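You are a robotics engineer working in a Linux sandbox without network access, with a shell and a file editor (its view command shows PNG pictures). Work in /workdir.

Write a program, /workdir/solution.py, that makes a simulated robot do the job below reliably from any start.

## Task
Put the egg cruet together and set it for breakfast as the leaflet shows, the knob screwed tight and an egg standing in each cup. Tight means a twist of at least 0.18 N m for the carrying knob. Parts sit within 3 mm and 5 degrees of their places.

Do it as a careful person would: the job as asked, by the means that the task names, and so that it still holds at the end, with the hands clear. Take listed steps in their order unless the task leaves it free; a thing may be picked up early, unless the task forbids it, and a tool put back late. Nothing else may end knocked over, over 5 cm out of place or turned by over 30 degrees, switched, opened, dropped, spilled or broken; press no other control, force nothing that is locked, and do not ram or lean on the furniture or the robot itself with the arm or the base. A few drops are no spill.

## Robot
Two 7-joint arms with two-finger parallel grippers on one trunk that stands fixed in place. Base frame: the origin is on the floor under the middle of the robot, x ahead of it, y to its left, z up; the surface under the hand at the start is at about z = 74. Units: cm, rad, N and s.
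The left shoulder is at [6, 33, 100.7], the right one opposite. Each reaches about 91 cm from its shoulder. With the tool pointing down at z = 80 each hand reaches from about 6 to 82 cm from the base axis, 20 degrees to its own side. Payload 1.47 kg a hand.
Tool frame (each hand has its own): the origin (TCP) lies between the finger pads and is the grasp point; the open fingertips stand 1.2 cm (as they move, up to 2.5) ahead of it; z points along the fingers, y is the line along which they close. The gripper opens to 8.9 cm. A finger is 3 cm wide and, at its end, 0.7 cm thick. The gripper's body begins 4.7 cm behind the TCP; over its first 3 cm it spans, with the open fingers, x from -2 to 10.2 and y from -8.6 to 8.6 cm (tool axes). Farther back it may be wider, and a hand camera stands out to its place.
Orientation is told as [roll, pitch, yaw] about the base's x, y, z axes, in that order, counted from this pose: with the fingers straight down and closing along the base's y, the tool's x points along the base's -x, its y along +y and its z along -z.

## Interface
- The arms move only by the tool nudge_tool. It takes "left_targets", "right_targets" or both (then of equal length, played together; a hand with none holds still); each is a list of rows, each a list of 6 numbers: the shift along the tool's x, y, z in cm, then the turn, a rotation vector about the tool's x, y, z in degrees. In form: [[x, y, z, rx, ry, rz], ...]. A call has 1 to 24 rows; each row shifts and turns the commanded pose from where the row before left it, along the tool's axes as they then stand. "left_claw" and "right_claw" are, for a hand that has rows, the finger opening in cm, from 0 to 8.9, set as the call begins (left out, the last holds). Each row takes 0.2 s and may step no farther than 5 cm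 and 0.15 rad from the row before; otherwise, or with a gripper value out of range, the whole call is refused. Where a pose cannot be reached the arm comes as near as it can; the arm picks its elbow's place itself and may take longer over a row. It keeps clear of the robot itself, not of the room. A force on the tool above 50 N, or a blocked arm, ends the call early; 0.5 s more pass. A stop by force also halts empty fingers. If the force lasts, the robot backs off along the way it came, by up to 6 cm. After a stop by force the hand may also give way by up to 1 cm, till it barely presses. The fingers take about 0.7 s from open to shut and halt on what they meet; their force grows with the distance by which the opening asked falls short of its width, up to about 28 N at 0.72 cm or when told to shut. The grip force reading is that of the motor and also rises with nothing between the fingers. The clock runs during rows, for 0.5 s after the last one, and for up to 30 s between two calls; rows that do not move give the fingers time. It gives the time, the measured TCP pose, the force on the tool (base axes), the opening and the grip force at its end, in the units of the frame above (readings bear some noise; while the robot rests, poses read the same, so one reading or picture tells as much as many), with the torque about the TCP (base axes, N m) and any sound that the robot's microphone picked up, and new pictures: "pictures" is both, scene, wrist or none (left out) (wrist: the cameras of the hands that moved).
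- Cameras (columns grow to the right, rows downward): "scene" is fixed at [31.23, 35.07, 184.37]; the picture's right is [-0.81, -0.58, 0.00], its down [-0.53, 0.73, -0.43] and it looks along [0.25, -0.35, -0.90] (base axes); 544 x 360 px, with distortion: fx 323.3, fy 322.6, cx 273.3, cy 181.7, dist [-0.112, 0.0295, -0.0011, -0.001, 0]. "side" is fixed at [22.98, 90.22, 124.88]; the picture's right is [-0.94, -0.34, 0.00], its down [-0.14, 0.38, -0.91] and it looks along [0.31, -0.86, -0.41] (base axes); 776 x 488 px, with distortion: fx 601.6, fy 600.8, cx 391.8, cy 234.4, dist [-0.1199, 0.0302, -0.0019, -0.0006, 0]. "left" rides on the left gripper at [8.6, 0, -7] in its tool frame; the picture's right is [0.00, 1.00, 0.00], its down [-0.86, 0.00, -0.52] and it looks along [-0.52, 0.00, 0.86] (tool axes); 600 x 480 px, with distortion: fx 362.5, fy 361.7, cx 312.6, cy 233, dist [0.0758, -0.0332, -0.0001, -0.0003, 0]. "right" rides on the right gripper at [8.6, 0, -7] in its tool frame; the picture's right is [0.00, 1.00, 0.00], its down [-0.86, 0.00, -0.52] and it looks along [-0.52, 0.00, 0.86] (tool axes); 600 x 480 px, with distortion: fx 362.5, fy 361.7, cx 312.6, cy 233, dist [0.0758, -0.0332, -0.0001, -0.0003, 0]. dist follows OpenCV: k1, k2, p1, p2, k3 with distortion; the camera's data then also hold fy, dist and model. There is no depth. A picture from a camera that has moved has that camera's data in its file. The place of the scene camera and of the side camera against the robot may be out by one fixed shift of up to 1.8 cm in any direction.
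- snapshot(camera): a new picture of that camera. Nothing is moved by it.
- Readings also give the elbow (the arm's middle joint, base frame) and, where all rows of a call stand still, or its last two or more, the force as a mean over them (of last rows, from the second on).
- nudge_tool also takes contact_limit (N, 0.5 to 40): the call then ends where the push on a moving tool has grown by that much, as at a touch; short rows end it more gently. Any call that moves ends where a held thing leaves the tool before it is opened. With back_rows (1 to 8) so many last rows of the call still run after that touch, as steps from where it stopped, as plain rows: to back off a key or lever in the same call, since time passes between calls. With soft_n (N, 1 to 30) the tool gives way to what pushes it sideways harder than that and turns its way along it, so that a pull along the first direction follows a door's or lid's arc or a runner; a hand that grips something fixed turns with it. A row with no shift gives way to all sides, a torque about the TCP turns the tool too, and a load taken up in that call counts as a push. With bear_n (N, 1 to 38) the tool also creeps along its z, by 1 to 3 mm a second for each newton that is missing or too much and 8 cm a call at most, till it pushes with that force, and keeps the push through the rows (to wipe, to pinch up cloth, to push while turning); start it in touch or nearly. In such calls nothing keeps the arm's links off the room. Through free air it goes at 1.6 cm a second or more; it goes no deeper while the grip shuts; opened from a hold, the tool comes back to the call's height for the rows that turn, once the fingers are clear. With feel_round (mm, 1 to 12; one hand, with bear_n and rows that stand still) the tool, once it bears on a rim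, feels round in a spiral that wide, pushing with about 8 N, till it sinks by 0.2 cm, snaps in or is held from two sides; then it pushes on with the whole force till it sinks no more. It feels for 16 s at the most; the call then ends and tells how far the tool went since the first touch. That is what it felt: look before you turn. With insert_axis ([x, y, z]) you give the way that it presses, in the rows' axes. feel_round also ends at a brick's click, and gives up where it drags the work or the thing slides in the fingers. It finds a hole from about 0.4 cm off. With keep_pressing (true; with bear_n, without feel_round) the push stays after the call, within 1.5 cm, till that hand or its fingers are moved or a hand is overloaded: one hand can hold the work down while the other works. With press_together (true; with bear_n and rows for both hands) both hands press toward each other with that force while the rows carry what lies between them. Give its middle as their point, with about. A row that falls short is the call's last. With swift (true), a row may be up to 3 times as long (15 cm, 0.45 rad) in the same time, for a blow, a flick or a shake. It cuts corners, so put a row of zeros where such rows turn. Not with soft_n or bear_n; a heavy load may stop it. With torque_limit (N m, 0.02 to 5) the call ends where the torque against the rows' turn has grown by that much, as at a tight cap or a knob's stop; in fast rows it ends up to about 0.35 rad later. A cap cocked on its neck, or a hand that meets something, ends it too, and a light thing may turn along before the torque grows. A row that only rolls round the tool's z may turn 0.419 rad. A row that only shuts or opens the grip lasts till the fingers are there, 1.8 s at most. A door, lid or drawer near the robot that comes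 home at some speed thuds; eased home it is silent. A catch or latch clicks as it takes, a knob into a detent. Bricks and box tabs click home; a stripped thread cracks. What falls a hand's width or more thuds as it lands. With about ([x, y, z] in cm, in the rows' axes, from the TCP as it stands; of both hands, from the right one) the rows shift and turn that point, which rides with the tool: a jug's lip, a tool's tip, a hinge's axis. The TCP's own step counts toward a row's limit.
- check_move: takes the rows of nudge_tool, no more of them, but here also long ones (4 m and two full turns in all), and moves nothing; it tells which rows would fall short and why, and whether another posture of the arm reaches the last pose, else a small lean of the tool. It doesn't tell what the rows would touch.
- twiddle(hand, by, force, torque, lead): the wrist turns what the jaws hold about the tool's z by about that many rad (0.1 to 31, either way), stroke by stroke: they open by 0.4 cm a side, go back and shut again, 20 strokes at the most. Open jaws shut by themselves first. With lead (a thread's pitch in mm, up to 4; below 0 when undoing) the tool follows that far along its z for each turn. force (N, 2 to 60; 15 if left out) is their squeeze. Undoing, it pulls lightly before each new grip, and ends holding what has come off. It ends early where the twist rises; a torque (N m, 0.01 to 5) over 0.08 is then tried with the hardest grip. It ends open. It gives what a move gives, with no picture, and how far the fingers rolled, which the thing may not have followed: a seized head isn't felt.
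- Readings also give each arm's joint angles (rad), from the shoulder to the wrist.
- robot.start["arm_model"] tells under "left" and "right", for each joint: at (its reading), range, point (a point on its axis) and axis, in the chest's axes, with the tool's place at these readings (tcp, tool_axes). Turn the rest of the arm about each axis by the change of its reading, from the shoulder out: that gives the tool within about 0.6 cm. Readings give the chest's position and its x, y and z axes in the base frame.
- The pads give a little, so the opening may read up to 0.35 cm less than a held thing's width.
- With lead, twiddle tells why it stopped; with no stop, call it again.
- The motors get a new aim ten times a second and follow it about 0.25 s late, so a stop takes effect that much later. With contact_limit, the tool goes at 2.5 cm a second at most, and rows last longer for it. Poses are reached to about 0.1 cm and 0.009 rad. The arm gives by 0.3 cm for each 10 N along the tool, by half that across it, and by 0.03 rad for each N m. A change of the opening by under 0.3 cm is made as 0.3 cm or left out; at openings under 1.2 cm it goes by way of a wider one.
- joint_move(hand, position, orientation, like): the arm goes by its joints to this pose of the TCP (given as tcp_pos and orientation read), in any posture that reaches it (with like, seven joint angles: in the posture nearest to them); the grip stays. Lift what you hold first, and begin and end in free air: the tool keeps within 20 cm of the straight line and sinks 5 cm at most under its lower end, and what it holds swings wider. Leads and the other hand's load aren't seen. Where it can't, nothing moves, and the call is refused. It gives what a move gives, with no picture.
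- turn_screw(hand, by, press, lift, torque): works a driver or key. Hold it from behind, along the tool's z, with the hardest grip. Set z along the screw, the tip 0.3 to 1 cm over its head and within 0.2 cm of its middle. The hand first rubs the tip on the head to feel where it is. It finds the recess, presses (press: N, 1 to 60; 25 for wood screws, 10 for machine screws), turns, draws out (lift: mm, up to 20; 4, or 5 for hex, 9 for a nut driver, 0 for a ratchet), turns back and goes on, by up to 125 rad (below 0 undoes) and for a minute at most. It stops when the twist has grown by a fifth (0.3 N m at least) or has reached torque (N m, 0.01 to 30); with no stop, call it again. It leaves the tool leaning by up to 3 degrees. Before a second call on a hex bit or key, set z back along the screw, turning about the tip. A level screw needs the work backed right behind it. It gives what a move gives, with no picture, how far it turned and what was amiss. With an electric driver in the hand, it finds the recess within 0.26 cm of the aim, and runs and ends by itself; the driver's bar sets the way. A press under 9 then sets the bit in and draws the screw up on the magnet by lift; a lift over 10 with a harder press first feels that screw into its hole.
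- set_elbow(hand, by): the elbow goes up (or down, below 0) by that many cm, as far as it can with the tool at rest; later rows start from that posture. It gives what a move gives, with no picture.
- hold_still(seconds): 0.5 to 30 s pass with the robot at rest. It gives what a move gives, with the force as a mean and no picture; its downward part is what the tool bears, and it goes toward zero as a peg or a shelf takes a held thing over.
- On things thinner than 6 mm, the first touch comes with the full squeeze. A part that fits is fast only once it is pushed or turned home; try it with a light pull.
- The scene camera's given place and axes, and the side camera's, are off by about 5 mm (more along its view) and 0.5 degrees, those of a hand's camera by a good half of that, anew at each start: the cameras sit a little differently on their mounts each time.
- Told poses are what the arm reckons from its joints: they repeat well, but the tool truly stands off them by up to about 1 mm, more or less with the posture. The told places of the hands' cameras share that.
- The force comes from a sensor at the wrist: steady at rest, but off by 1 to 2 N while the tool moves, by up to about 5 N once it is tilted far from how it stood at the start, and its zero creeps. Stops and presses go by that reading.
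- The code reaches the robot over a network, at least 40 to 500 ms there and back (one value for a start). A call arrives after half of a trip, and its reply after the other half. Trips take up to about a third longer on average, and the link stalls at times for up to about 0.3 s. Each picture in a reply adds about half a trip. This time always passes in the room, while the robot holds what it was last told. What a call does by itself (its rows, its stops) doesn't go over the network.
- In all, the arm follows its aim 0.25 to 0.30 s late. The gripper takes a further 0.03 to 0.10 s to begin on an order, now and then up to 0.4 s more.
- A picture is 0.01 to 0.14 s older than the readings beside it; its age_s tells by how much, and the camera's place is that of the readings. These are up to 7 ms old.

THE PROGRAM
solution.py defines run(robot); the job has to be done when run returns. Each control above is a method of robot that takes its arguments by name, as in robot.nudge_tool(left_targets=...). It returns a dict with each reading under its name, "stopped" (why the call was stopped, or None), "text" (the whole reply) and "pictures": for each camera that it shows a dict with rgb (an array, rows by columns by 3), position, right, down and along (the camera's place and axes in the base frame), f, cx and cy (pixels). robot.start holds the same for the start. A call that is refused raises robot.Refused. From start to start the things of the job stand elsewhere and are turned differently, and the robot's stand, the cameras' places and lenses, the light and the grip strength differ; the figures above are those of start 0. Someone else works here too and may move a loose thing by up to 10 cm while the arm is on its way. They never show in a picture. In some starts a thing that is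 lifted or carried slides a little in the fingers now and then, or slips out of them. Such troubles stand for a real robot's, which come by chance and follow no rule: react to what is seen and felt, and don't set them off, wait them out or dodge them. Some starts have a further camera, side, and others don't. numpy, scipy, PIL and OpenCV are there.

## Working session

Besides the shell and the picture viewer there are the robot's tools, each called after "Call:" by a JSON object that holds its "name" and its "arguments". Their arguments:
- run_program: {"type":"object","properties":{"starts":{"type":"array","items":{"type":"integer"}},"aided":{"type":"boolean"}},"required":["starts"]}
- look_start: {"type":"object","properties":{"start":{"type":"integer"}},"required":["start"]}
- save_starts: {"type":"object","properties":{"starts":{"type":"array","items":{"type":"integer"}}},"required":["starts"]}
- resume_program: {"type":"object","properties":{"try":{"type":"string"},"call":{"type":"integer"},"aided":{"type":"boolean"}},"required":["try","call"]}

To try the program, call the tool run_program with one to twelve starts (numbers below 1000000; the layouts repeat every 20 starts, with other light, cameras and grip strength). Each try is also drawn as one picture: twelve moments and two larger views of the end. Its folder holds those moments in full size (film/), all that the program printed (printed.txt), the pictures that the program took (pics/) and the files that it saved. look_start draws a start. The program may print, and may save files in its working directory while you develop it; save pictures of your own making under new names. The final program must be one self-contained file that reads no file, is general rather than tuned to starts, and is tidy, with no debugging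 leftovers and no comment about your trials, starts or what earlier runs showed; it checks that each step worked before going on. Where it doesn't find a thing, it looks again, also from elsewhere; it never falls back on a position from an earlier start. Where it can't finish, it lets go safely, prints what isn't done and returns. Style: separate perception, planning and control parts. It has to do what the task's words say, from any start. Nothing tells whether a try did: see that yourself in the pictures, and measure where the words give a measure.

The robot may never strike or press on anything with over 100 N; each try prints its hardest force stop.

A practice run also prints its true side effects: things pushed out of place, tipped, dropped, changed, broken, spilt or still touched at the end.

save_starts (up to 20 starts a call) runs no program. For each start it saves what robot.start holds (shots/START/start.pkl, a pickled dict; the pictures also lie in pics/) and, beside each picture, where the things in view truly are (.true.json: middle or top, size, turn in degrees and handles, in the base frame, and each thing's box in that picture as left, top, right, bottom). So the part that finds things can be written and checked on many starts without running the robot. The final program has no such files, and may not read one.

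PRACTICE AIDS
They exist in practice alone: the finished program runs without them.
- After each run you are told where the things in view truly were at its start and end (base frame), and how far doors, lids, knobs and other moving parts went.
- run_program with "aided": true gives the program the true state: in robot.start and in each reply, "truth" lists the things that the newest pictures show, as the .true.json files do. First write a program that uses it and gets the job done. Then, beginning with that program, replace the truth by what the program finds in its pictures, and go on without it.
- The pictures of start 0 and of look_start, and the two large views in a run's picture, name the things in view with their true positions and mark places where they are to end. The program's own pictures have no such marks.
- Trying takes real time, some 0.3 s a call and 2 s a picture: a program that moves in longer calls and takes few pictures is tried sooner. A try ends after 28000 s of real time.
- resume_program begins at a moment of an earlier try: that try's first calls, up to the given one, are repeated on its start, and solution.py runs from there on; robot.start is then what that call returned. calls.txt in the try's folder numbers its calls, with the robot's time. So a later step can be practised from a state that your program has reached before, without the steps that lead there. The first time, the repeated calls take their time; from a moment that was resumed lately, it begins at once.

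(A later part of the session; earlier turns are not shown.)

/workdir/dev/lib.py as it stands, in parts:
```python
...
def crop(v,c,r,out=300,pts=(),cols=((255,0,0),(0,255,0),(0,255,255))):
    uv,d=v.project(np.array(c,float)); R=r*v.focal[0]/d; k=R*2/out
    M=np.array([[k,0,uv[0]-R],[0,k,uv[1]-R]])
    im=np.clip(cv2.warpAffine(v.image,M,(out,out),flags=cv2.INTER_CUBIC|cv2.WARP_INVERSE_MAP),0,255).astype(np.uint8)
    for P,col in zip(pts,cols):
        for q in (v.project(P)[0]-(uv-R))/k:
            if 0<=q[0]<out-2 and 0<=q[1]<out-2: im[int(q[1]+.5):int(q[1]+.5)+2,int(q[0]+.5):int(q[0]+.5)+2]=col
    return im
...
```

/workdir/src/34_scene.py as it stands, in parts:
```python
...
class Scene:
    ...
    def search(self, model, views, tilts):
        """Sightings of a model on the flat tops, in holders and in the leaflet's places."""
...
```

View /workdir/tmp/a.png

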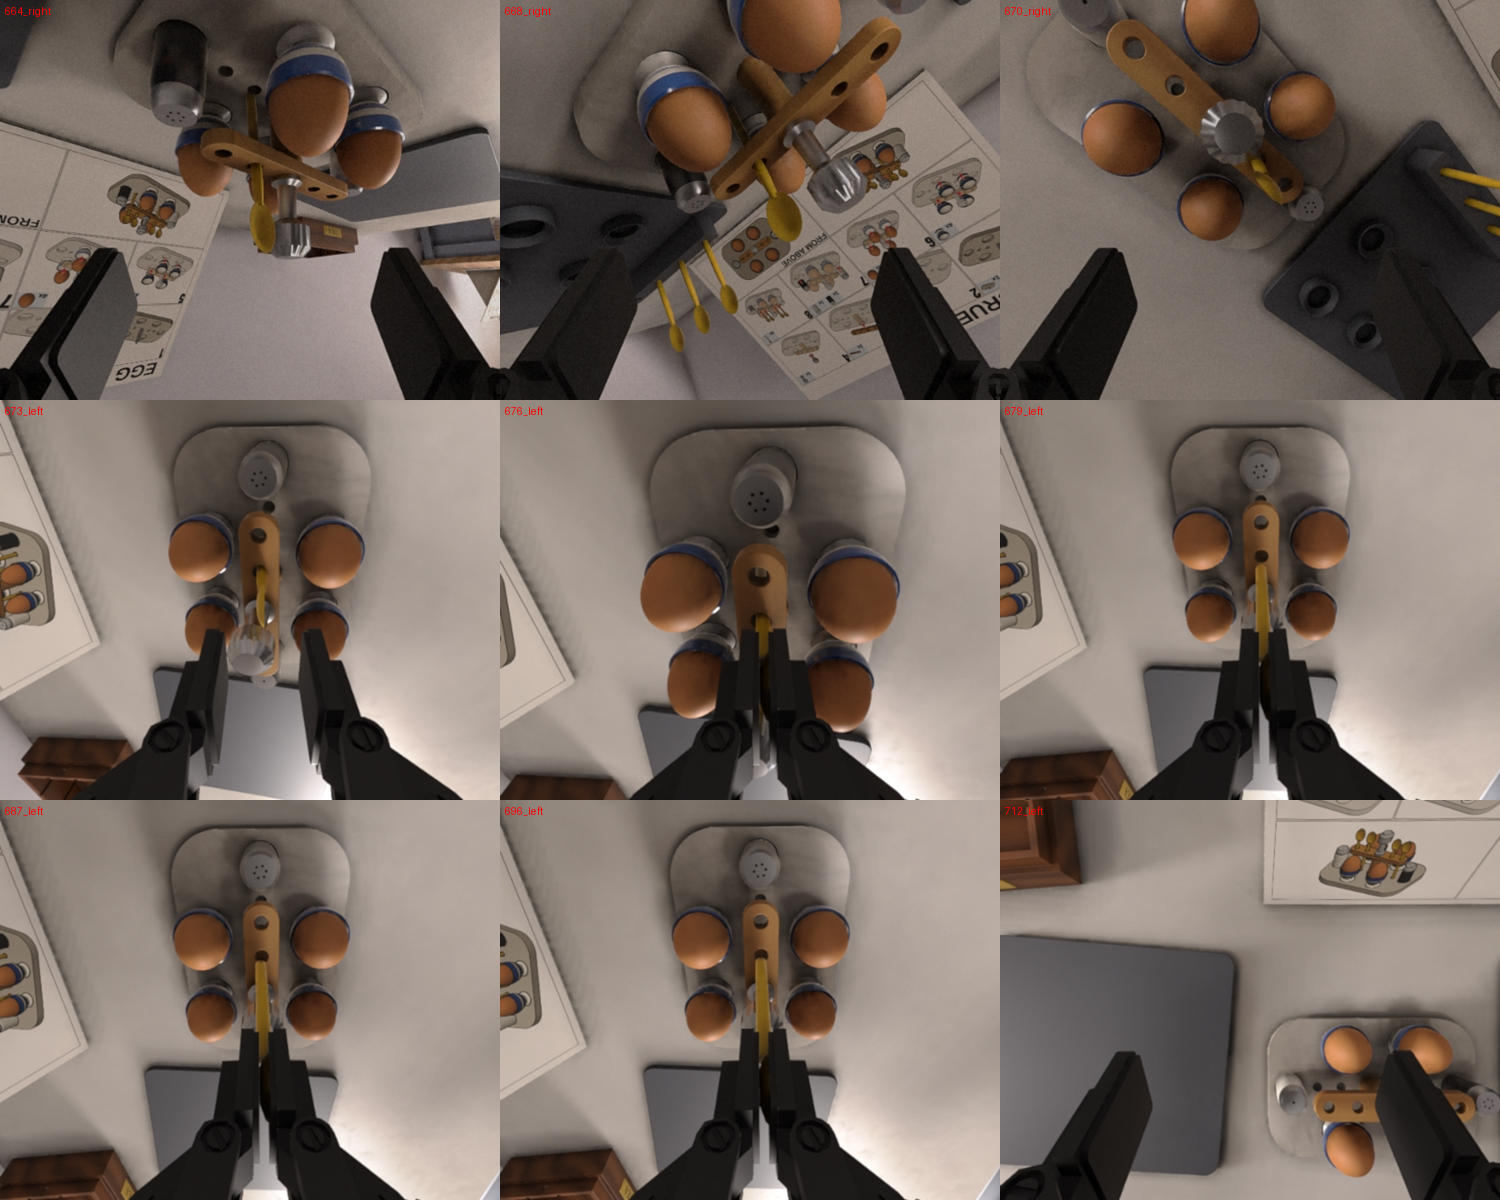

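```bash
cd /workdir; python - <<'E'
import glob,re
for f in sorted(glob.glob('runs/02[2-7]_*/log.txt')):
    L=open(f).read().split('\n'); on=False; out=[]
    for l in L:
        if '] plan ' in l: on='plan spoon' in l and 'bar' not in l; 
        if on and re.search(r'\] (lowered|pushed|felt|plan|TROUBLE|SLIP)',l):
            m=re.search(r'\] (lowered|pushed|felt) \[([^\]]*)\]',l)
            if m: out.append(m.group(1)[0]+'%.1f'%float(m.group(2).split()[2]))
            elif 'plan' in l: out.append('|'+l.split()[5]+':')
            else: out.append('!')
    print(f.split('/')[1][:3],f.split('/')[1][9:],' '.join(out)[:330])
E
```

```text
022 60 |1: l-0.2 |2: l-0.1 |3: l-0.2 |4: l-0.1
022 62 |1: l-0.1 |2: l-0.1 |3: l-0.1 |4: l-0.1
022 69 |1: ! ! |1: l-0.1 |2: l0.0 |3: l-0.1 |4: l-0.1
022 71 
022 73 |1: l-0.1 |2: l-0.0 |3: l-0.1 |4: l6.7 p6.6 f0.8 l-0.0
022 75 |1: l-0.1 |2: l0.6 p-0.1 |3: l-0.1 |4: l-0.0
023 61 |1: l-0.1 |2: l6.7 p6.7 f0.7 l-0.0 |3: l-0.0 |4: l-0.1
023 63 |1: l-0.1 |2: l-0.1 |3: l-0.1 |4: l-0.1
023 64 |1: l1.5 p1.5 f1.4 l8.1 p8.1 f8.0 l8.0 p8.0 f7.8 ! l4.2 p4.2 f4.1 l4.1 p4.1 f4.0 l3.9 p3.9 f3.9 |1: l0.1 |2: l-0.1 |3: l6.5 p6.5 f0.6 l-0.2 |4: ! |4: ! |4: |4: l-0.1 |4: l0.2 |4: l-0.0
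023 66 |1: l-0.1 |2: l-0.0 |3: l-0.1 |4: l0.0
023 70 |1: l6.5 p5.7 l-0.1 |2: l-0.1 |3: l-0.1 |4: l-0.0
023 71 |1: l-0.1 |2: l-0.1 |3: l-0.0 |4: l-0.1
024 83 |1: l-0.0 |2: l-0.1 |3: l-0.1 |4: l-0.1
024 85 |1: l-0.1 |2: l-0.1 |3: l-0.0 |4: l-0.1
024 87 |1: l-0.1 |2: l-0.1 |3: l-0.1 |4: l-0.1
024 94 |1: l6.3 p5.1 l-0.2 |2: l-0.1 |3: l-0.1 |4: l-0.1
024 96 |1: l-0.1 |2: l-0.1 |3: l-0.1 |4: l-0.0
024 97 |1: l-0.1 |2: l-0.1 |3: l-0.1 |4: l-0.1
025 84 |1: l-0.1 |2: l-0.1 |3: l-0.1 |4: l-0.1
025 88 |1: l-0.1 |2: l-0.1 |3: l-0.1 |4: l-0.1
025 89 |1: l-0.1 |2: l-0.1 |3: l-0.1 |4: l-0.1
025 92 |1: l-0.2 |2: l-0.1 |3: l-0.1 |4: l-0.1
025 98 |1: l-0.1 |2: l-0.1 |3: l-0.1 |4: l-0.0
025 99 |1: l-0.1 |2: l-0.1 |3: l6.5 p6.5 f6.5 l6.6 p6.6 f0.7 l-0.1 |4: l6.5 p6.5 f0.7 l0.5
026 100 |1: l-0.2 |2: l-0.1 |3: l-0.1 |4: l-0.1
026 101 |1: l-0.1 |2: l-0.1 |3: l-0.1 |4: l-0.1
026 102 |1: l-0.1 |2: l-0.1 |3: l-0.1 |4: l-0.1
026 106 |1: l-0.1 |2: l-0.1 |3: l6.5 p6.1 l0.1 |4: l0.1
026 110 |1: l-0.1 |2: l-0.1 |3: l-0.1 |4: l6.7 p6.7 f-0.0
026 118 |1: l-0.1 |2: l-0.1 |3: l-0.1 |4: l0.0
027 103 |1: ! ! |1: l1.5 p0.9 l0.9 p0.9 f0.9 |2: ! ! |2: l-0.2 |3: |3: ! ! |3: |3: ! |3: ! |3: l3.1 p3.1 ! ! |3: |3: ! |3: |3: |3: |3: |3: |3: |3: ! |3: ! ! |3: l0.1 |3: l-0.2 |4: ! |4: !
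027 111 |1: l0.0 |2: l-0.1 |3: l-0.1 |4: l-0.1
027 113 |1: l-0.1 |2: l-0.1 |3: l-0.1 |4: l6.7 p6.7 f6.6 l6.6 p6.6 f0.7 l0.7 p0.7 f0.7 |4: l6.6 p6.6 f0.7 l-0.1
027 115 |1: l-0.1 |2: l-0.1 |3: l-0.1 |4: l-0.1
027 116 |1: l-0.1 |2: l-0.1 |3: l-0.1 |4: l-0.1
027 117 |1: l-0.1 |2: l-0.1 |3: l-0.1 |4: l-0.0
```

```bash
cd /workdir; cat src/44_grips.py; sed -n 1,309p src/34_scene.py | grep -n "def " ; cat src/54_lookout.py
```

```text
@dataclass
class Grip:
    """A way to hold a thing: the tool's pose in the thing's frame. An exact grip will do for the final placing.

    Fingers that come at the thing askew need some extra width.
    """
    tool: np.ndarray
    width: float
    cost: float
    exact: bool
    extra: float = 0.0


def pad_spots(width, spots):
    """The tool's poses, with their costs, that bring spots of the pads (x, inset from the tip) to the origin."""
    return [(FINGERS_DOWN @ shift(x=-x, z=inset - fingertip(width)), cost) for x, inset, cost in spots]


def pitch_range(limit):
    return np.append(span(limit, 15), (-7.5, 7.5))


def crosswise(height, width, spots, steepest=45, spin=0, cost=0.0, pitches=pitch_range(135)):
    """Grips that close square to the thing's z, at that height; those pitched up to steepest are exact."""
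    return [Grip(shift(z=height) @ turn(Z, spin) @ turn(Y, pitch) @ spot, width, cost + extra + 0.5 * (0 < pitch <= 60),
                 abs(pitch) <= steepest)
            for pitch in pitches for spot, extra in pad_spots(width, spots)]


def endwise(model, inset):
    """Grips on the two ends, which serve only to fetch a lying thing."""
    return [Grip(shift(z=model.height / 2) @ turn(X, side) @ spot, model.height, extra, False)
            for side in (-90, 90) for spot, extra in pad_spots(model.height, [(0, inset, 1.5), (0, 0.3, 2.5)])]


def pinch(height, pitch):
    """The grip on a lying spoon's stem that brings the pads' lowest corner just past its middle."""
    lean = np.radians(90 - abs(pitch))
    x = np.sign(pitch * lean) * 1.5 - np.sign(pitch) * 0.2 * np.sin(lean)
    cost = 2 + 0.1 * abs(height - 5.5) + 0.5 * abs(np.sin(2 * lean))
    return crosswise(height, 0.7, [(x, 0.2 * np.cos(lean), cost)], -1, pitches=(pitch,))[0]


DEEP, SHALLOW, CORNERS = [(0, 1.5, 0)], [(0, 0.7, 0.4)], [(-0.7, 0.6, 0.9), (0.7, 0.6, 0.9)]
TIPS = [(0, 0, 0), (-1.35, 0.05, 0.6), (1.35, 0.05, 0.6)]
BOWL = [(0, 1.3, 0), (-0.5, 1.3, 0.2), (0.5, 1.3, 0.2)]
GRIPS = {
    COLUMN: crosswise(4.6, 2.4, DEEP + SHALLOW + CORNERS, 30) + endwise(COLUMN, 0.7),
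    BAR: crosswise(0.5, 2.6, [(0, 0.25, 0)], spin=90, pitches=(0,))
    + crosswise(0.5, 2.6, [(-1.0, 0.15, 1.5), (1.0, 0.15, 1.5)], spin=90, pitches=span(30, 10))
    + [Grip(shift(y=y, z=0.5) @ turn(Z, 90) @ spot, 2.6, cost, False)
       for y in (-4.5, 4.5) for spot, cost in pad_spots(2.6, [(0, 0.25, 1)])],
    KNOB: crosswise(4.35, 2.8, [(0, 1.0, 0)], 0) + crosswise(4.3, 2.8, [(0, 0.5, 0.5)] + CORNERS, -1)
    + endwise(KNOB, 0.6),
    CUP: crosswise(4.25, 4.9, DEEP + SHALLOW + CORNERS) + crosswise(0.4, 3.4, SHALLOW, -1, cost=1.5)
    + endwise(CUP, 1.2),
    EGG: crosswise(2.62, 4.2, TIPS) + crosswise(2.9, 4.15, TIPS, cost=1.5, pitches=pitch_range(45))
    + crosswise(2.6, 4.25, [(0, 1.0, 0)] + CORNERS, -1) + endwise(EGG, 1.0),
    POT: crosswise(3.7, 2.9, DEEP + SHALLOW + CORNERS) + endwise(POT, 0.7),
    SPOON: crosswise(10.2, 0.7, BOWL, 30, 90, pitches=np.arange(-45, 20, 7.5))
    + crosswise(10.2, 0.7, BOWL, 30, 90, cost=1.5, pitches=(22.5, 30, 45))
    + [pinch(height, side * pitch)
       for height in (4.8, 6.6) for side in (-1, 1) for pitch in (30, 37.5, 45, 52.5, 60, 75, 90, 105, 120)],
}
# Where fingers can pinch a thing anyhow: a frame whose z runs along that stretch, the stretch's ends, and its width.
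SHANKS = {COLUMN: (np.eye(4), 0.4, 4.5, 2.4), KNOB: (np.eye(4), 3.8, 4.8, 2.8), CUP: (np.eye(4), 3.8, 4.3, 4.8),
          EGG: (np.eye(4), 2.3, 2.9, 4.25), POT: (np.eye(4), 0.8, 4.4, 2.9), SPOON: (np.eye(4), 1.0, 7.6, 0.7),
          BAR: (shift(z=0.5) @ turn(X, -90) @ turn(Z, 90), -5.6, 5.6, 2.6)}


def bites(tools):
    """How far the pads reach over the bar's two long sides, and how far over its two faces."""
    edges = place(inverse(tools), lattice((-1.3, 1.3), (0, BAR.height), span(5.6, 0.4))[:, [0, 2, 1]])
    covered = np.minimum(1.5 - np.abs(edges[..., 0]), fingertip(2.6) - edges[..., 2])
    depths = covered.reshape(len(tools), 2, 2, -1).max(3)
    return depths.max(2).min(1), depths.min(2).max(1)


def rough_grips(model, samples):
    """Tool poses in the thing's frame, extra widths and costs for rows of numbers.

    They tell the place along the shank, the roll round it, the skew against it, the pitch and the spot on the pads.
    """
    axis, first, last, width = SHANKS[model]
    along, roll, skew, pitch, x, inset = samples.T
    tools = axis @ shift(z=along) @ turn(Z, roll) @ turn(X, skew) @ turn(Y, pitch) @ FINGERS_DOWN \
        @ shift(x=-x, z=inset - fingertip(width))
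    extras = 3.0 * np.abs(np.tan(np.radians(skew))) + width * (1 / np.cos(np.radians(skew)) - 1)
    off_middle = (2 * along - first - last) / (last - first)
    costs = (skew / 15) ** 2 + 0.5 * x ** 2 + ramp(-inset, -0.7, -0.1) + off_middle ** 2
    if model is BAR:
        sine, cosine = np.abs([np.sin(np.radians(roll)), np.cos(np.radians(roll))])
        extras += 2.6 * cosine + sine - 2.6
        on_sides, on_faces = bites(tools)
        costs += np.where(sine < 0.6, 4 * sine ** 2 + 20 * ramp(-on_sides, -0.6, 0),
                          1 + 4 * cosine ** 2 + 3 * inset + 20 * ramp(-on_faces, -1.0, -0.3))
    return tools, extras, costs


10:    def update(self, found, views, blockers):
18:    def centre(self):
30:    def __init__(self, views):
37:    def find_base(self, views):
47:    def set_base(self, pose):
53:    def track_base(self, views):
70:    def pinpoint(self, target, views):
88:    def level(self):
92:    def wall(self):
96:    def flats(self):
100:    def obstacles(self, *without):
104:    def blockers(self, part):
110:    def ground(self, points):
116:    def floor_spots(self, middle, offsets, blockers):
122:    def let_fall(self, part):
126:    def seat_of(self, model, pose):
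134:    def reopen_places(self):
139:    def vacant(self, holder, newcomer):
145:    def find_fixture(self, model, poses, shifts, views, spread=LEVEL):
149:    def find_table(self, views):
156:    def find_fixtures(self, views):
177:    def nearest_views(self, views, point, count=3):
182:    def settle(self, model, pose, views, blockers, reaches=(8, 6, 4, 3, 2)):
203:    def lay_flat(self, found, views, blockers):
213:    def plausible(self, model, pose, *without):
226:    def locate(self, part, views):
230:        def matches(poses, count, shifts=lattice(span(2, 0.2), span(2, 0.2), span(0.5, 0.5))):
233:        def best_fit(guesses):
256:    def confirm(self, part, views, limits=(0.35, 8, 40)):
263:    def search(self, model, views, tilts):
291:    def missing(self, model):
294:    def adopt(self, sightings, least):
300:    def find_parts(self, views):
class Lookout:
    """Takes the hands' cameras to where they are needed and keeps the scene up to date."""

    def __init__(self, arms):
        self.arms, self.scene = arms, arms.scene
        self.surveyed = False

    def calibrate_camera(self, arm):
        """Correct a camera's mount by views of the base, which the left one thereby also finds exactly."""
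        scene, middle = self.scene, self.scene.base[:3, 3]
        way = middle - arm.body.shoulder
        bearing = np.degrees(np.arctan2(way[1], way[0]))
        poses = list(tool_pose(middle, bearing, 22) @ shift(z=-20) @ turn(Z, (-135, -45, 45, 135)))
        poses += [tool_pose(middle, bearing + side, 40) @ shift(z=-19) for side in (-55, 55)]
        views = self.arms.tour(arm, [(pose, None) for pose in poses])
        mount, base, used = calibrate(views, scene.base)
        dbg('calib', arm.hand, used, mount[:3, 3], np.degrees(Rotation.from_matrix(mount[:3, :3]).as_rotvec()), base[:3, 3], np.degrees(Rotation.from_matrix(base[:3, :3]).as_rotvec()))  #DBG
        if used < 3:
            raise Trouble("the base can't be seen well enough")
        if arm is self.arms.left:
            scene.set_base(base)
        correction = (scene.base - base)[:3, 3]
        arm.mount, arm.offset = mount, arm.offset + correction
        for view in views:
            view.pose = shift(*correction) @ view.told @ mount
        return [views[1], views[-1]]

    def survey(self, arm):
        """Pictures from above of the arm's half of the table; while a part is missing, from ever new angles."""
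        scene = self.scene
        spots = [(*scene.base[:2, 3] + (dx, arm.body.side * dy), scene.level)
                 for dx, dy in ((10, 12), (10, 35), (-2, 43), (-2, 20), (-14, 14), (-14, 38))]
        eyes = frame((tool_pose((0, 0, 0), 0, (31, 31, 31, 31, 22, 22)) @ CAMERA)[:, :3, :3], spots)
        if self.surveyed and any(map(scene.missing, STOCK)):
            eyes = eyes @ turn(Z, RANDOM.uniform(-60, 60, len(eyes))) @ turn(X, RANDOM.uniform(-10, 25, len(eyes))) \
                @ turn(Y, RANDOM.uniform(-25, 25, len(eyes))) @ shift(z=4)
        return self.arms.tour(arm, [(pose, None) for pose in eyes @ shift(z=-35) @ inverse(CAMERA)])

    def circle(self, arm):
        """Pictures of the cruet from round the arm's side of it."""
        middle = self.scene.base[:3, 3] + 4 * Z
        poses = [tool_pose(middle, -arm.body.side * bearing, tilt) @ shift(z=-19) @ turn(Z, spin)
                 for bearing, tilt, spin in ((10, 20, 180), (65, 25, 180), (65, 25, 90 * arm.body.side), (35, 15, 0))]
        return self.arms.tour(arm, [(pose, None) for pose in poses])

    def look_round(self):
        """Find the base, the furniture and the parts."""
        scene, views = self.scene, []
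        if not scene.base_seen and not scene.find_base(self.survey(self.arms.left)):
            raise Trouble("the base isn't to be seen")
        for arm in self.arms:
            arm.mount = np.eye(4)
            views += self.calibrate_camera(arm) + self.survey(arm)
        scene.find_table(views)
        scene.find_fixtures(views)
        self.surveyed = True
        self.find_parts(views)

    def find_parts(self, views):
        """Find the missing parts in the views, and go close to what is doubtful."""
        scene, examined, sightings = self.scene, [], []
        for part in scene.find_parts(views):
            alike = [other for other in examined if other.model is part.model]
            if scene.missing(part.model) and scene.plausible(part.model, part.pose) and len(alike) < 5 \
                    and all(np.linalg.norm(part.centre - other.centre) > 2 for other in alike):
                examined.append(part)
                if self.inspect(part):
                    sightings.append(part)
                    scene.adopt(sightings, SURE)
        scene.adopt(sightings, LIKELY)

    def look_again(self, fixed):
        """Go over the whole table anew for all parts but the fixed ones."""
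        dbg('LOOK AGAIN')  #DBG
        scene, views = self.scene, []
        for arm in self.arms.in_turn():
            views += self.survey(arm) + self.circle(arm)[:2]
        scene.track_base(scene.nearest_views(views, scene.base[:3, 3], 4))
        doubtful = [part for part in scene.parts if part not in fixed and not scene.confirm(part, views)]
        gone = [part for part in doubtful if not self.inspect(part)]
        dbg('gone', [(part.model.name, show(part.model, part.pose)) for part in gone])  #DBG
        scene.parts = [part for part in scene.parts if part not in gone]
        self.find_parts(views)

    def tell_pots_apart(self):
        """The salt pot and the pepper pot, which is the darker one when both are seen from close by."""
        pots = [part for part in self.scene.parts if part.model is POT]
        for pot in pots:
            if len(pot.tones) < 8:
                self.inspect(pot)
        dbg('pots', [np.median(pot.tones) for pot in pots])  #DBG
        if len(pots) < 2 or not all(pot.tones for pot in pots):
            raise Trouble("the two pots aren't both to be seen")
        return dict(zip(("pepper pot", "salt pot"), sorted(pots, key=lambda pot: np.median(pot.tones))))

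    def inspect(self, part, sides=2):
        """Look at a part from close by and from several sides; gives the views if it is still about where it was."""
        options = {arm: viewpoints(self.scene, arm.body, arm.joints, part, sides) for arm in self.arms}
        for arm in sorted(self.arms, key=lambda arm: options[arm][1] - 2.5 * (arm is self.arms.busy)):
            views = self.arms.tour(arm, options[arm][0])
            if len(views) > 1:
                dump('inspect', views, self.scene, part)  #DBG
                return views if self.scene.locate(part, views) else []
        return []
```

```bash
cd /workdir; python - <<'E'
from PIL import Image, ImageDraw
import json
items=[('651_right',(230,110,390,310)),('657_right',(230,100,430,320)),('661_right',(200,80,420,330)),('664_right',(230,70,410,320)),('668_right',(230,60,430,310)),('670_right',(230,120,410,300)),('673_left',(230,100,400,330)),('637_right',(240,40,380,290))]
W=Image.new('RGB',(1800,1200))
for i,(n,b) in enumerate(items):
    im=Image.open(f'runs/030_start137/pics/{n}.png').convert('RGB').crop(b); s=min(450/im.width,600/im.height)
    im=im.resize((int(im.width*s),int(im.height*s)),Image.LANCZOS).point(lambda v:min(255,int(255*(v/255)**0.7))); ImageDraw.Draw(im).text((5,5),n,fill='red')
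    W.paste(im,((i%4)*450,(i//4)*600))
W.save('tmp/a.png')
E
cat src/34_scene.py | sed -n 1,90p; sed -n 177,262p src/34_scene.py; cat dev/lib.py
```

```text
@dataclass(eq=False)
class Part:
    """A loose thing, with how well it fitted the views that last showed it and, for a pot, its tones from close by."""
    model: Model
    pose: np.ndarray
    quality: float = 0.0
    tones: list = field(default_factory=list)
    fetched: bool = False

    def update(self, found, views, blockers):
        if np.linalg.norm(self.model.centre(found.pose) - self.centre) > 2:
            self.tones = []
        self.pose, self.quality = self.model.levelled(found.pose), found.quality
        if self.model is POT:
            self.tones += tones(self.pose, views, blockers)

    @property
    def centre(self):
        return self.model.centre(self.pose)


STOCK = {BAR: 1, SPOON: 4, EGG: 4, CUP: 4, COLUMN: 1, POT: 2, KNOB: 1}
SURE, LIKELY, DOUBTFUL = 0.5, 0.38, 0.25
LEANS = (30, 60, 120, 150)


class Scene:
    """What is known of the table and of everything on it."""

    def __init__(self, views):
        self.trays, self.holders, self.parts, self.filled = [], [], [], {}
        self.snags = []  # tool poses at which taking or placing a part went wrong
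        self.furniture, self.rack = NOTHING, None
        self.set_base(shift(61, 4, 74 + BASE_THICKNESS))
        self.base_seen = self.find_base(views)

    def find_base(self, views):
        """Look for the base before the robot; tells whether it was found."""
        guesses = self.base @ turn(Z, span(8, 4))
        fits = [fit(BASE, pose, [view], spread=LEVEL) for view in views for _, pose in
                best_matches(BASE, guesses, lattice(span(16, 0.3), span(20, 0.3)), [view], 1)]
        best = max(fits, key=lambda f: f.quality, default=Fit(self.base))
        if best.quality > SURE:
            self.set_base(shift(z=(self.base - best.pose)[2, 3]) @ best.pose)
        return best.quality > SURE

    def set_base(self, pose):
        """The base stands near the table's middle."""
        self.base = pose
        self.table = shift(*pose[:3, 3]) @ shift(x=2, z=-BASE_THICKNESS)
        self.places = [step.at(pose) for step in LEAFLET_STEPS]

    def track_base(self, views):
        """The base isn't fixed: where the views show it well, take it to be there, with all that is on it."""
        blockers = self.obstacles()
        for turns, shifts in ((span(12, 1), span(1.2, 0.1)), (span(32, 4), span(12, 0.3))):
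            guesses = best_matches(BASE, self.base @ turn(Z, turns), lattice(shifts, shifts), views, 2, 0.3)
            fits = [fit(BASE, pose, views, blockers, SQUARE) for pose in [self.base] + [pose for _, pose in guesses]]
            found = max(fits, key=lambda f: f.outline)
            dbg('base', (found.pose - self.base)[:2, 3], np.degrees(rotation_between(self.base, found.pose))[2], 'q %.2f %.2f' % (found.outline, found.sight))  #DBG
            if found.outline > SURE or fits[0].sight < 0.35:
                break
        if found.outline > 0.7 and found.sight > 0.35:
            yaw = np.degrees(rotation_between(self.base, found.pose)[2])
            pose = shift(*(found.pose - self.base)[:2, 3]) @ self.base @ turn(Z, yaw)
            for thing in self.places + list(self.filled.values()):
                thing.pose = pose @ inverse(self.base) @ thing.pose
            self.base = pose

    def pinpoint(self, target, views):
        """The exact pose of a place, which the views tell from the thing that it is in."""
        if target.in_rack:
            found = fit(RACK, self.rack, views, self.obstacles(), SHIFTED, reaches=(8, 5, 3, 2))
            dbg('rack', (found.pose - self.rack)[:3, 3], 'q %.2f %.2f' % (found.outline, found.sight))  #DBG
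            pose = found.pose if found.outline > SURE and found.sight > 0.1 else self.rack
            return pose @ inverse(self.rack) @ target.pose
        if not target.name:
            return target.pose
        self.track_base(views)
        host = next((host for host in self.filled if host.name == target.on), Place(BASE, self.base))
        part = self.filled.get(host, host)
        found = fit(host.model, part.pose, views, self.obstacles(part), NUDGED, reaches=(5, 3, 2))
        dbg('drift', host.model.name, host.model.centre(found.pose) - host.model.centre(host.pose), 'q %.2f %.2f' % (found.outline, found.sight))  #DBG
        pose = found.pose if found.outline > SURE and found.sight > 0.1 else part.pose
        return host.model.aligned(pose, host.pose) @ inverse(host.pose) @ target.pose

    @property
    def level(self):
        return self.table[2, 3]

    def nearest_views(self, views, point, count=3):
        """The views that have the point best in sight, the best one last."""
        seeing = [view for view in views if view.sees(point + lattice(span(2, 2), span(2, 2))).any()]
        return sorted(seeing, key=lambda view: view.pixel_size(point) * (2 - view.sees(point[None])[0]))[:count][::-1]

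    def settle(self, model, pose, views, blockers, reaches=(8, 6, 4, 3, 2)):
        """Fit a part. If it nearly touches a top it does, and on a flat foot it stands squarely if it nearly does."""
        found = fit(model, pose, views, blockers, reaches=reaches)
        if model.reversible and found.pose[2, 2] < 0:
            found.pose = found.pose @ model.twins[-1]
        centre, seat = model.centre(found.pose), self.seat_of(model, found.pose)
        floors = [self.ground(centre[None])[0]] + ([seat.pose[2, 3]] if seat else [])
        upright = swing(found.pose[:3, 2], Z)[:3, :3] @ found.pose[:3, :3]
        squares = [fit(model, frame(upright, (*centre[:2], floor)), views, blockers, SQUARE, reaches=(6, 4, 3, 2))
                   for floor in floors if model.stands and angle(found.pose[:3, 2], Z) < 7
                   and abs(centre[2] - model.height / 2 - floor) < 0.7]
        square = max(squares, key=lambda f: f.quality, default=Fit(pose))
        if squares and square.quality > found.quality - 0.07:
            return square
        if model is SPOON and not seat and (flat := self.lay_flat(found, views, blockers)):
            return flat
        gap = self.flats().distances(place(found.pose, model.hull[::3])).min()
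        if abs(gap) < 0.25 and not seat:
            found.pose = shift(z=-gap) @ found.pose
        return found

    def lay_flat(self, found, views, blockers):
        """The fit of a spoon that lies flat on a top, if it may do so; its shadow spoils a free fit."""
        axis, centre = found.pose[:3, 2], SPOON.centre(found.pose)
        floor = self.ground(centre + np.outer(span(4, 2), axis)).max()
        if abs(axis[2]) > 0.06 or abs(centre[2] - floor - SPOON_RADIUS) > 0.45:
            return None
        pose = shift(*centre[:2], floor) @ turn(Z, np.degrees(np.arctan2(axis[1], axis[0]))) @ SPOON.resting((90,))[0]
        flat = fit(SPOON, pose, views, blockers, SQUARE, reaches=(6, 4, 3, 2))
        return flat if flat.quality > 0.8 * found.quality else None

    def plausible(self, model, pose, *without):
        """Whether a part at this pose is low enough to be supported and is not inside anything but the given parts."""
        centre, surface = model.centre(pose), place(pose, model.hull[::23])
        if any(np.linalg.norm(part.centre - centre) < 1.5
               for part in self.parts if part.model is model and part not in without):
            return False
        if self.seat_of(model, pose):
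            return True
        inside = self.obstacles(*without).distances(centre + 0.6 * (surface - centre)).min(0) < -0.1
        height = (surface[:, 2] - self.ground(surface)).min()
        sunk = height < -0.7 and self.flats().distances(surface).min() < -0.4
        return height < 8 and not sunk and inside.mean() < 0.3

    def locate(self, part, views):
        """Fit a part anew where it was, or else tipped over, or else lying near; tells whether the views show it."""
        model, blockers, seat = part.model, self.blockers(part), self.seat_of(part.model, part.pose)

        def matches(poses, count, shifts=lattice(span(2, 0.2), span(2, 0.2), span(0.5, 0.5))):
            return [pose for _, pose in best_matches(model, poses, shifts, views, count, apart=0.5)]

        def best_fit(guesses):
            fits = [self.settle(model, guess, views, blockers) for guess in guesses]
            return max((f for f in fits if self.plausible(model, f.pose, part)),
                       key=lambda f: f.quality, default=Fit(part.pose))

        guesses = [part.pose] + [part.pose @ shift(z=model.height) @ turn(Y, 180)] * (model in (EGG, POT))
        swivels = shift(*part.centre) @ turn(Z, span(20, 10)) @ shift(*-part.centre) @ part.pose
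        found = best_fit(guesses + ([seat.pose] if seat else []) + matches(swivels, 2))
        if found.quality < (0.78 if model is EGG else 0.55):
            tipped = best_fit(list(found.pose @ model.tumbles) + matches(part.pose @ model.tumbles, 4))
            dbg('tipped', show(model, found.pose), '%.2f' % found.quality, show(model, tipped.pose), '%.2f' % tipped.quality)  #DBG
            found = tipped if tipped.quality > found.quality + 0.05 else found
        spots = self.floor_spots(part.centre, lattice(span(6, 0.3), span(6, 0.3)), blockers)
        if found.quality < SURE and len(spots):
            near = best_fit(pose for tilt in model.rests + LEANS
                            for pose in matches(model.resting((tilt,), 10), 3, spots))
            dbg('near', show(model, near.pose), '%.2f' % near.quality)  #DBG
            found = near if near.quality > max(found.quality + 0.05, SURE - 0.05) else found
        dbg('locate', model.name, show(model, found.pose), 'q %.2f %.2f %.1f' % (found.outline, found.paint, found.sight), err(model, found.pose))  #DBG
        if found.quality > LIKELY:
            part.update(found, views, blockers)
        return found.quality > LIKELY

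    def confirm(self, part, views, limits=(0.35, 8, 40)):
        """Whether the views show a part just where it is taken to be."""
        near = self.nearest_views(views, part.centre, 4)
        found = fit(part.model, part.pose, near, self.blockers(part), reaches=(4, 3, 2)) if near else Fit(part.pose)
        dbg('confirm', part.model.name, '%.2f' % found.quality, part.model.deviation(found.pose, part.pose))  #DBG
        return found.quality > LIKELY and (part.model.deviation(found.pose, part.pose) < limits).all()

import glob as _g, os as _o
for _f in sorted(_g.glob('/workdir/src/*.py')): exec(compile(open(_f).read(),_f,'exec'))
exec(open("/workdir/dev/hook.py").read())
from mont import mont, start, truth, load, log
np.set_printoptions(suppress=True,linewidth=200,precision=3)
def crop(v,c,r,out=300,pts=(),cols=((255,0,0),(0,255,0),(0,255,255))):
    uv,d=v.project(np.array(c,float)); R=r*v.focal[0]/d; k=R*2/out
    M=np.array([[k,0,uv[0]-R],[0,k,uv[1]-R]])
    im=np.clip(cv2.warpAffine(v.image,M,(out,out),flags=cv2.INTER_CUBIC|cv2.WARP_INVERSE_MAP),0,255).astype(np.uint8)
    for P,col in zip(pts,cols):
        for q in (v.project(P)[0]-(uv-R))/k:
            if 0<=q[0]<out-2 and 0<=q[1]<out-2: im[int(q[1]+.5):int(q[1]+.5)+2,int(q[0]+.5):int(q[0]+.5)+2]=col
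    return im
def outline(shapes,pose,v):
    out=[]
    for s in shapes:
        P,T,ok=s.edges(place(inverse(pose),v.eye)[None]); out.append(place(pose,P[0][ok[0]]))
    return np.concatenate(out)
import pickle, glob
def survey(s):
    f=glob.glob(f'/workdir/runs/00[78]_start{s}/survey.pkl')[0]
    d=pickle.load(open(f,'rb')); views=[]
    for o in d['views']:
        v=View(o['pic']); v.pose=o['pose']; v.told=o['told']; v.hand=Solids(*o['hand']); views.append(v)
    sc=Scene.__new__(Scene); sc.filled={}; sc.snags=[]; sc.set_base(d['base']); sc.trays=[]; sc.holders=[]; sc.furniture=NOTHING; sc.parts=[]
    _TRUTH[:]=truth(s%20)
    return views,sc
def plane(v,o,u,w,ur,vr,res,step=1,gain=1):
    us=np.arange(ur[0],ur[1],res); vs=np.arange(vr[1],vr[0],-res)
    W,U=np.meshgrid(vs,us,indexing='ij'); P=np.asarray(o)+U[...,None]*np.asarray(u)+W[...,None]*np.asarray(w)
    im=np.clip(gain*cv2.remap(v.image,v.project(P)[0].astype(np.float32),None,cv2.INTER_CUBIC),0,255).astype(np.uint8)
    for a in np.arange(np.ceil(ur[0]/step)*step,ur[1],step):
        c=int(round((a-ur[0])/res))
        if c<im.shape[1]: im[::6,c]=(0,255,255); cv2.putText(im,'%g'%a,(c+1,im.shape[0]-3),0,0.4,(255,0,0),1)
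    for a in np.arange(np.ceil(vr[0]/step)*step,vr[1],step):
        r=int(round((vr[1]-a)/res))
        if r<im.shape[0]: im[r,::6]=(0,255,255); cv2.putText(im,'%g'%a,(1,r-1),0,0.4,(255,0,0),1)
    return im
MODELS={m.name:m for m in STOCK}
def loaddump(f):
    d=pickle.load(open(f,'rb')); views=[]
    for o in d['views']:
        v=View(o['pic']); v.pose=o['pose']; v.told=o['told']; v.hand=Solids(*o['hand']); views.append(v)
    sc=Scene.__new__(Scene); sc.filled={}; sc.snags=[]; sc.set_base(d['base']); sc.table=d['table']; sc.trays=d['trays']; sc.furniture=Solids(*d['furn'])
    sc.holders=[h.at(sc.trays[-1]) for h in TRAY_HOLDERS]; sc.rack=sc.trays[-1]@RACK_ON_TRAY; sc.parts=[Part(MODELS[n],p) for n,p in d['parts']]
    part=d['part'] and Part(MODELS[d['part'][0]],d['part'][1])
    _TRUTH[:]=d['truth']
    return views,sc,part,d
def seen(model,pose,v,blockers=NOTHING):
    P=outline(model.shapes,pose,v); return P[v.sees(P,blockers)]
```

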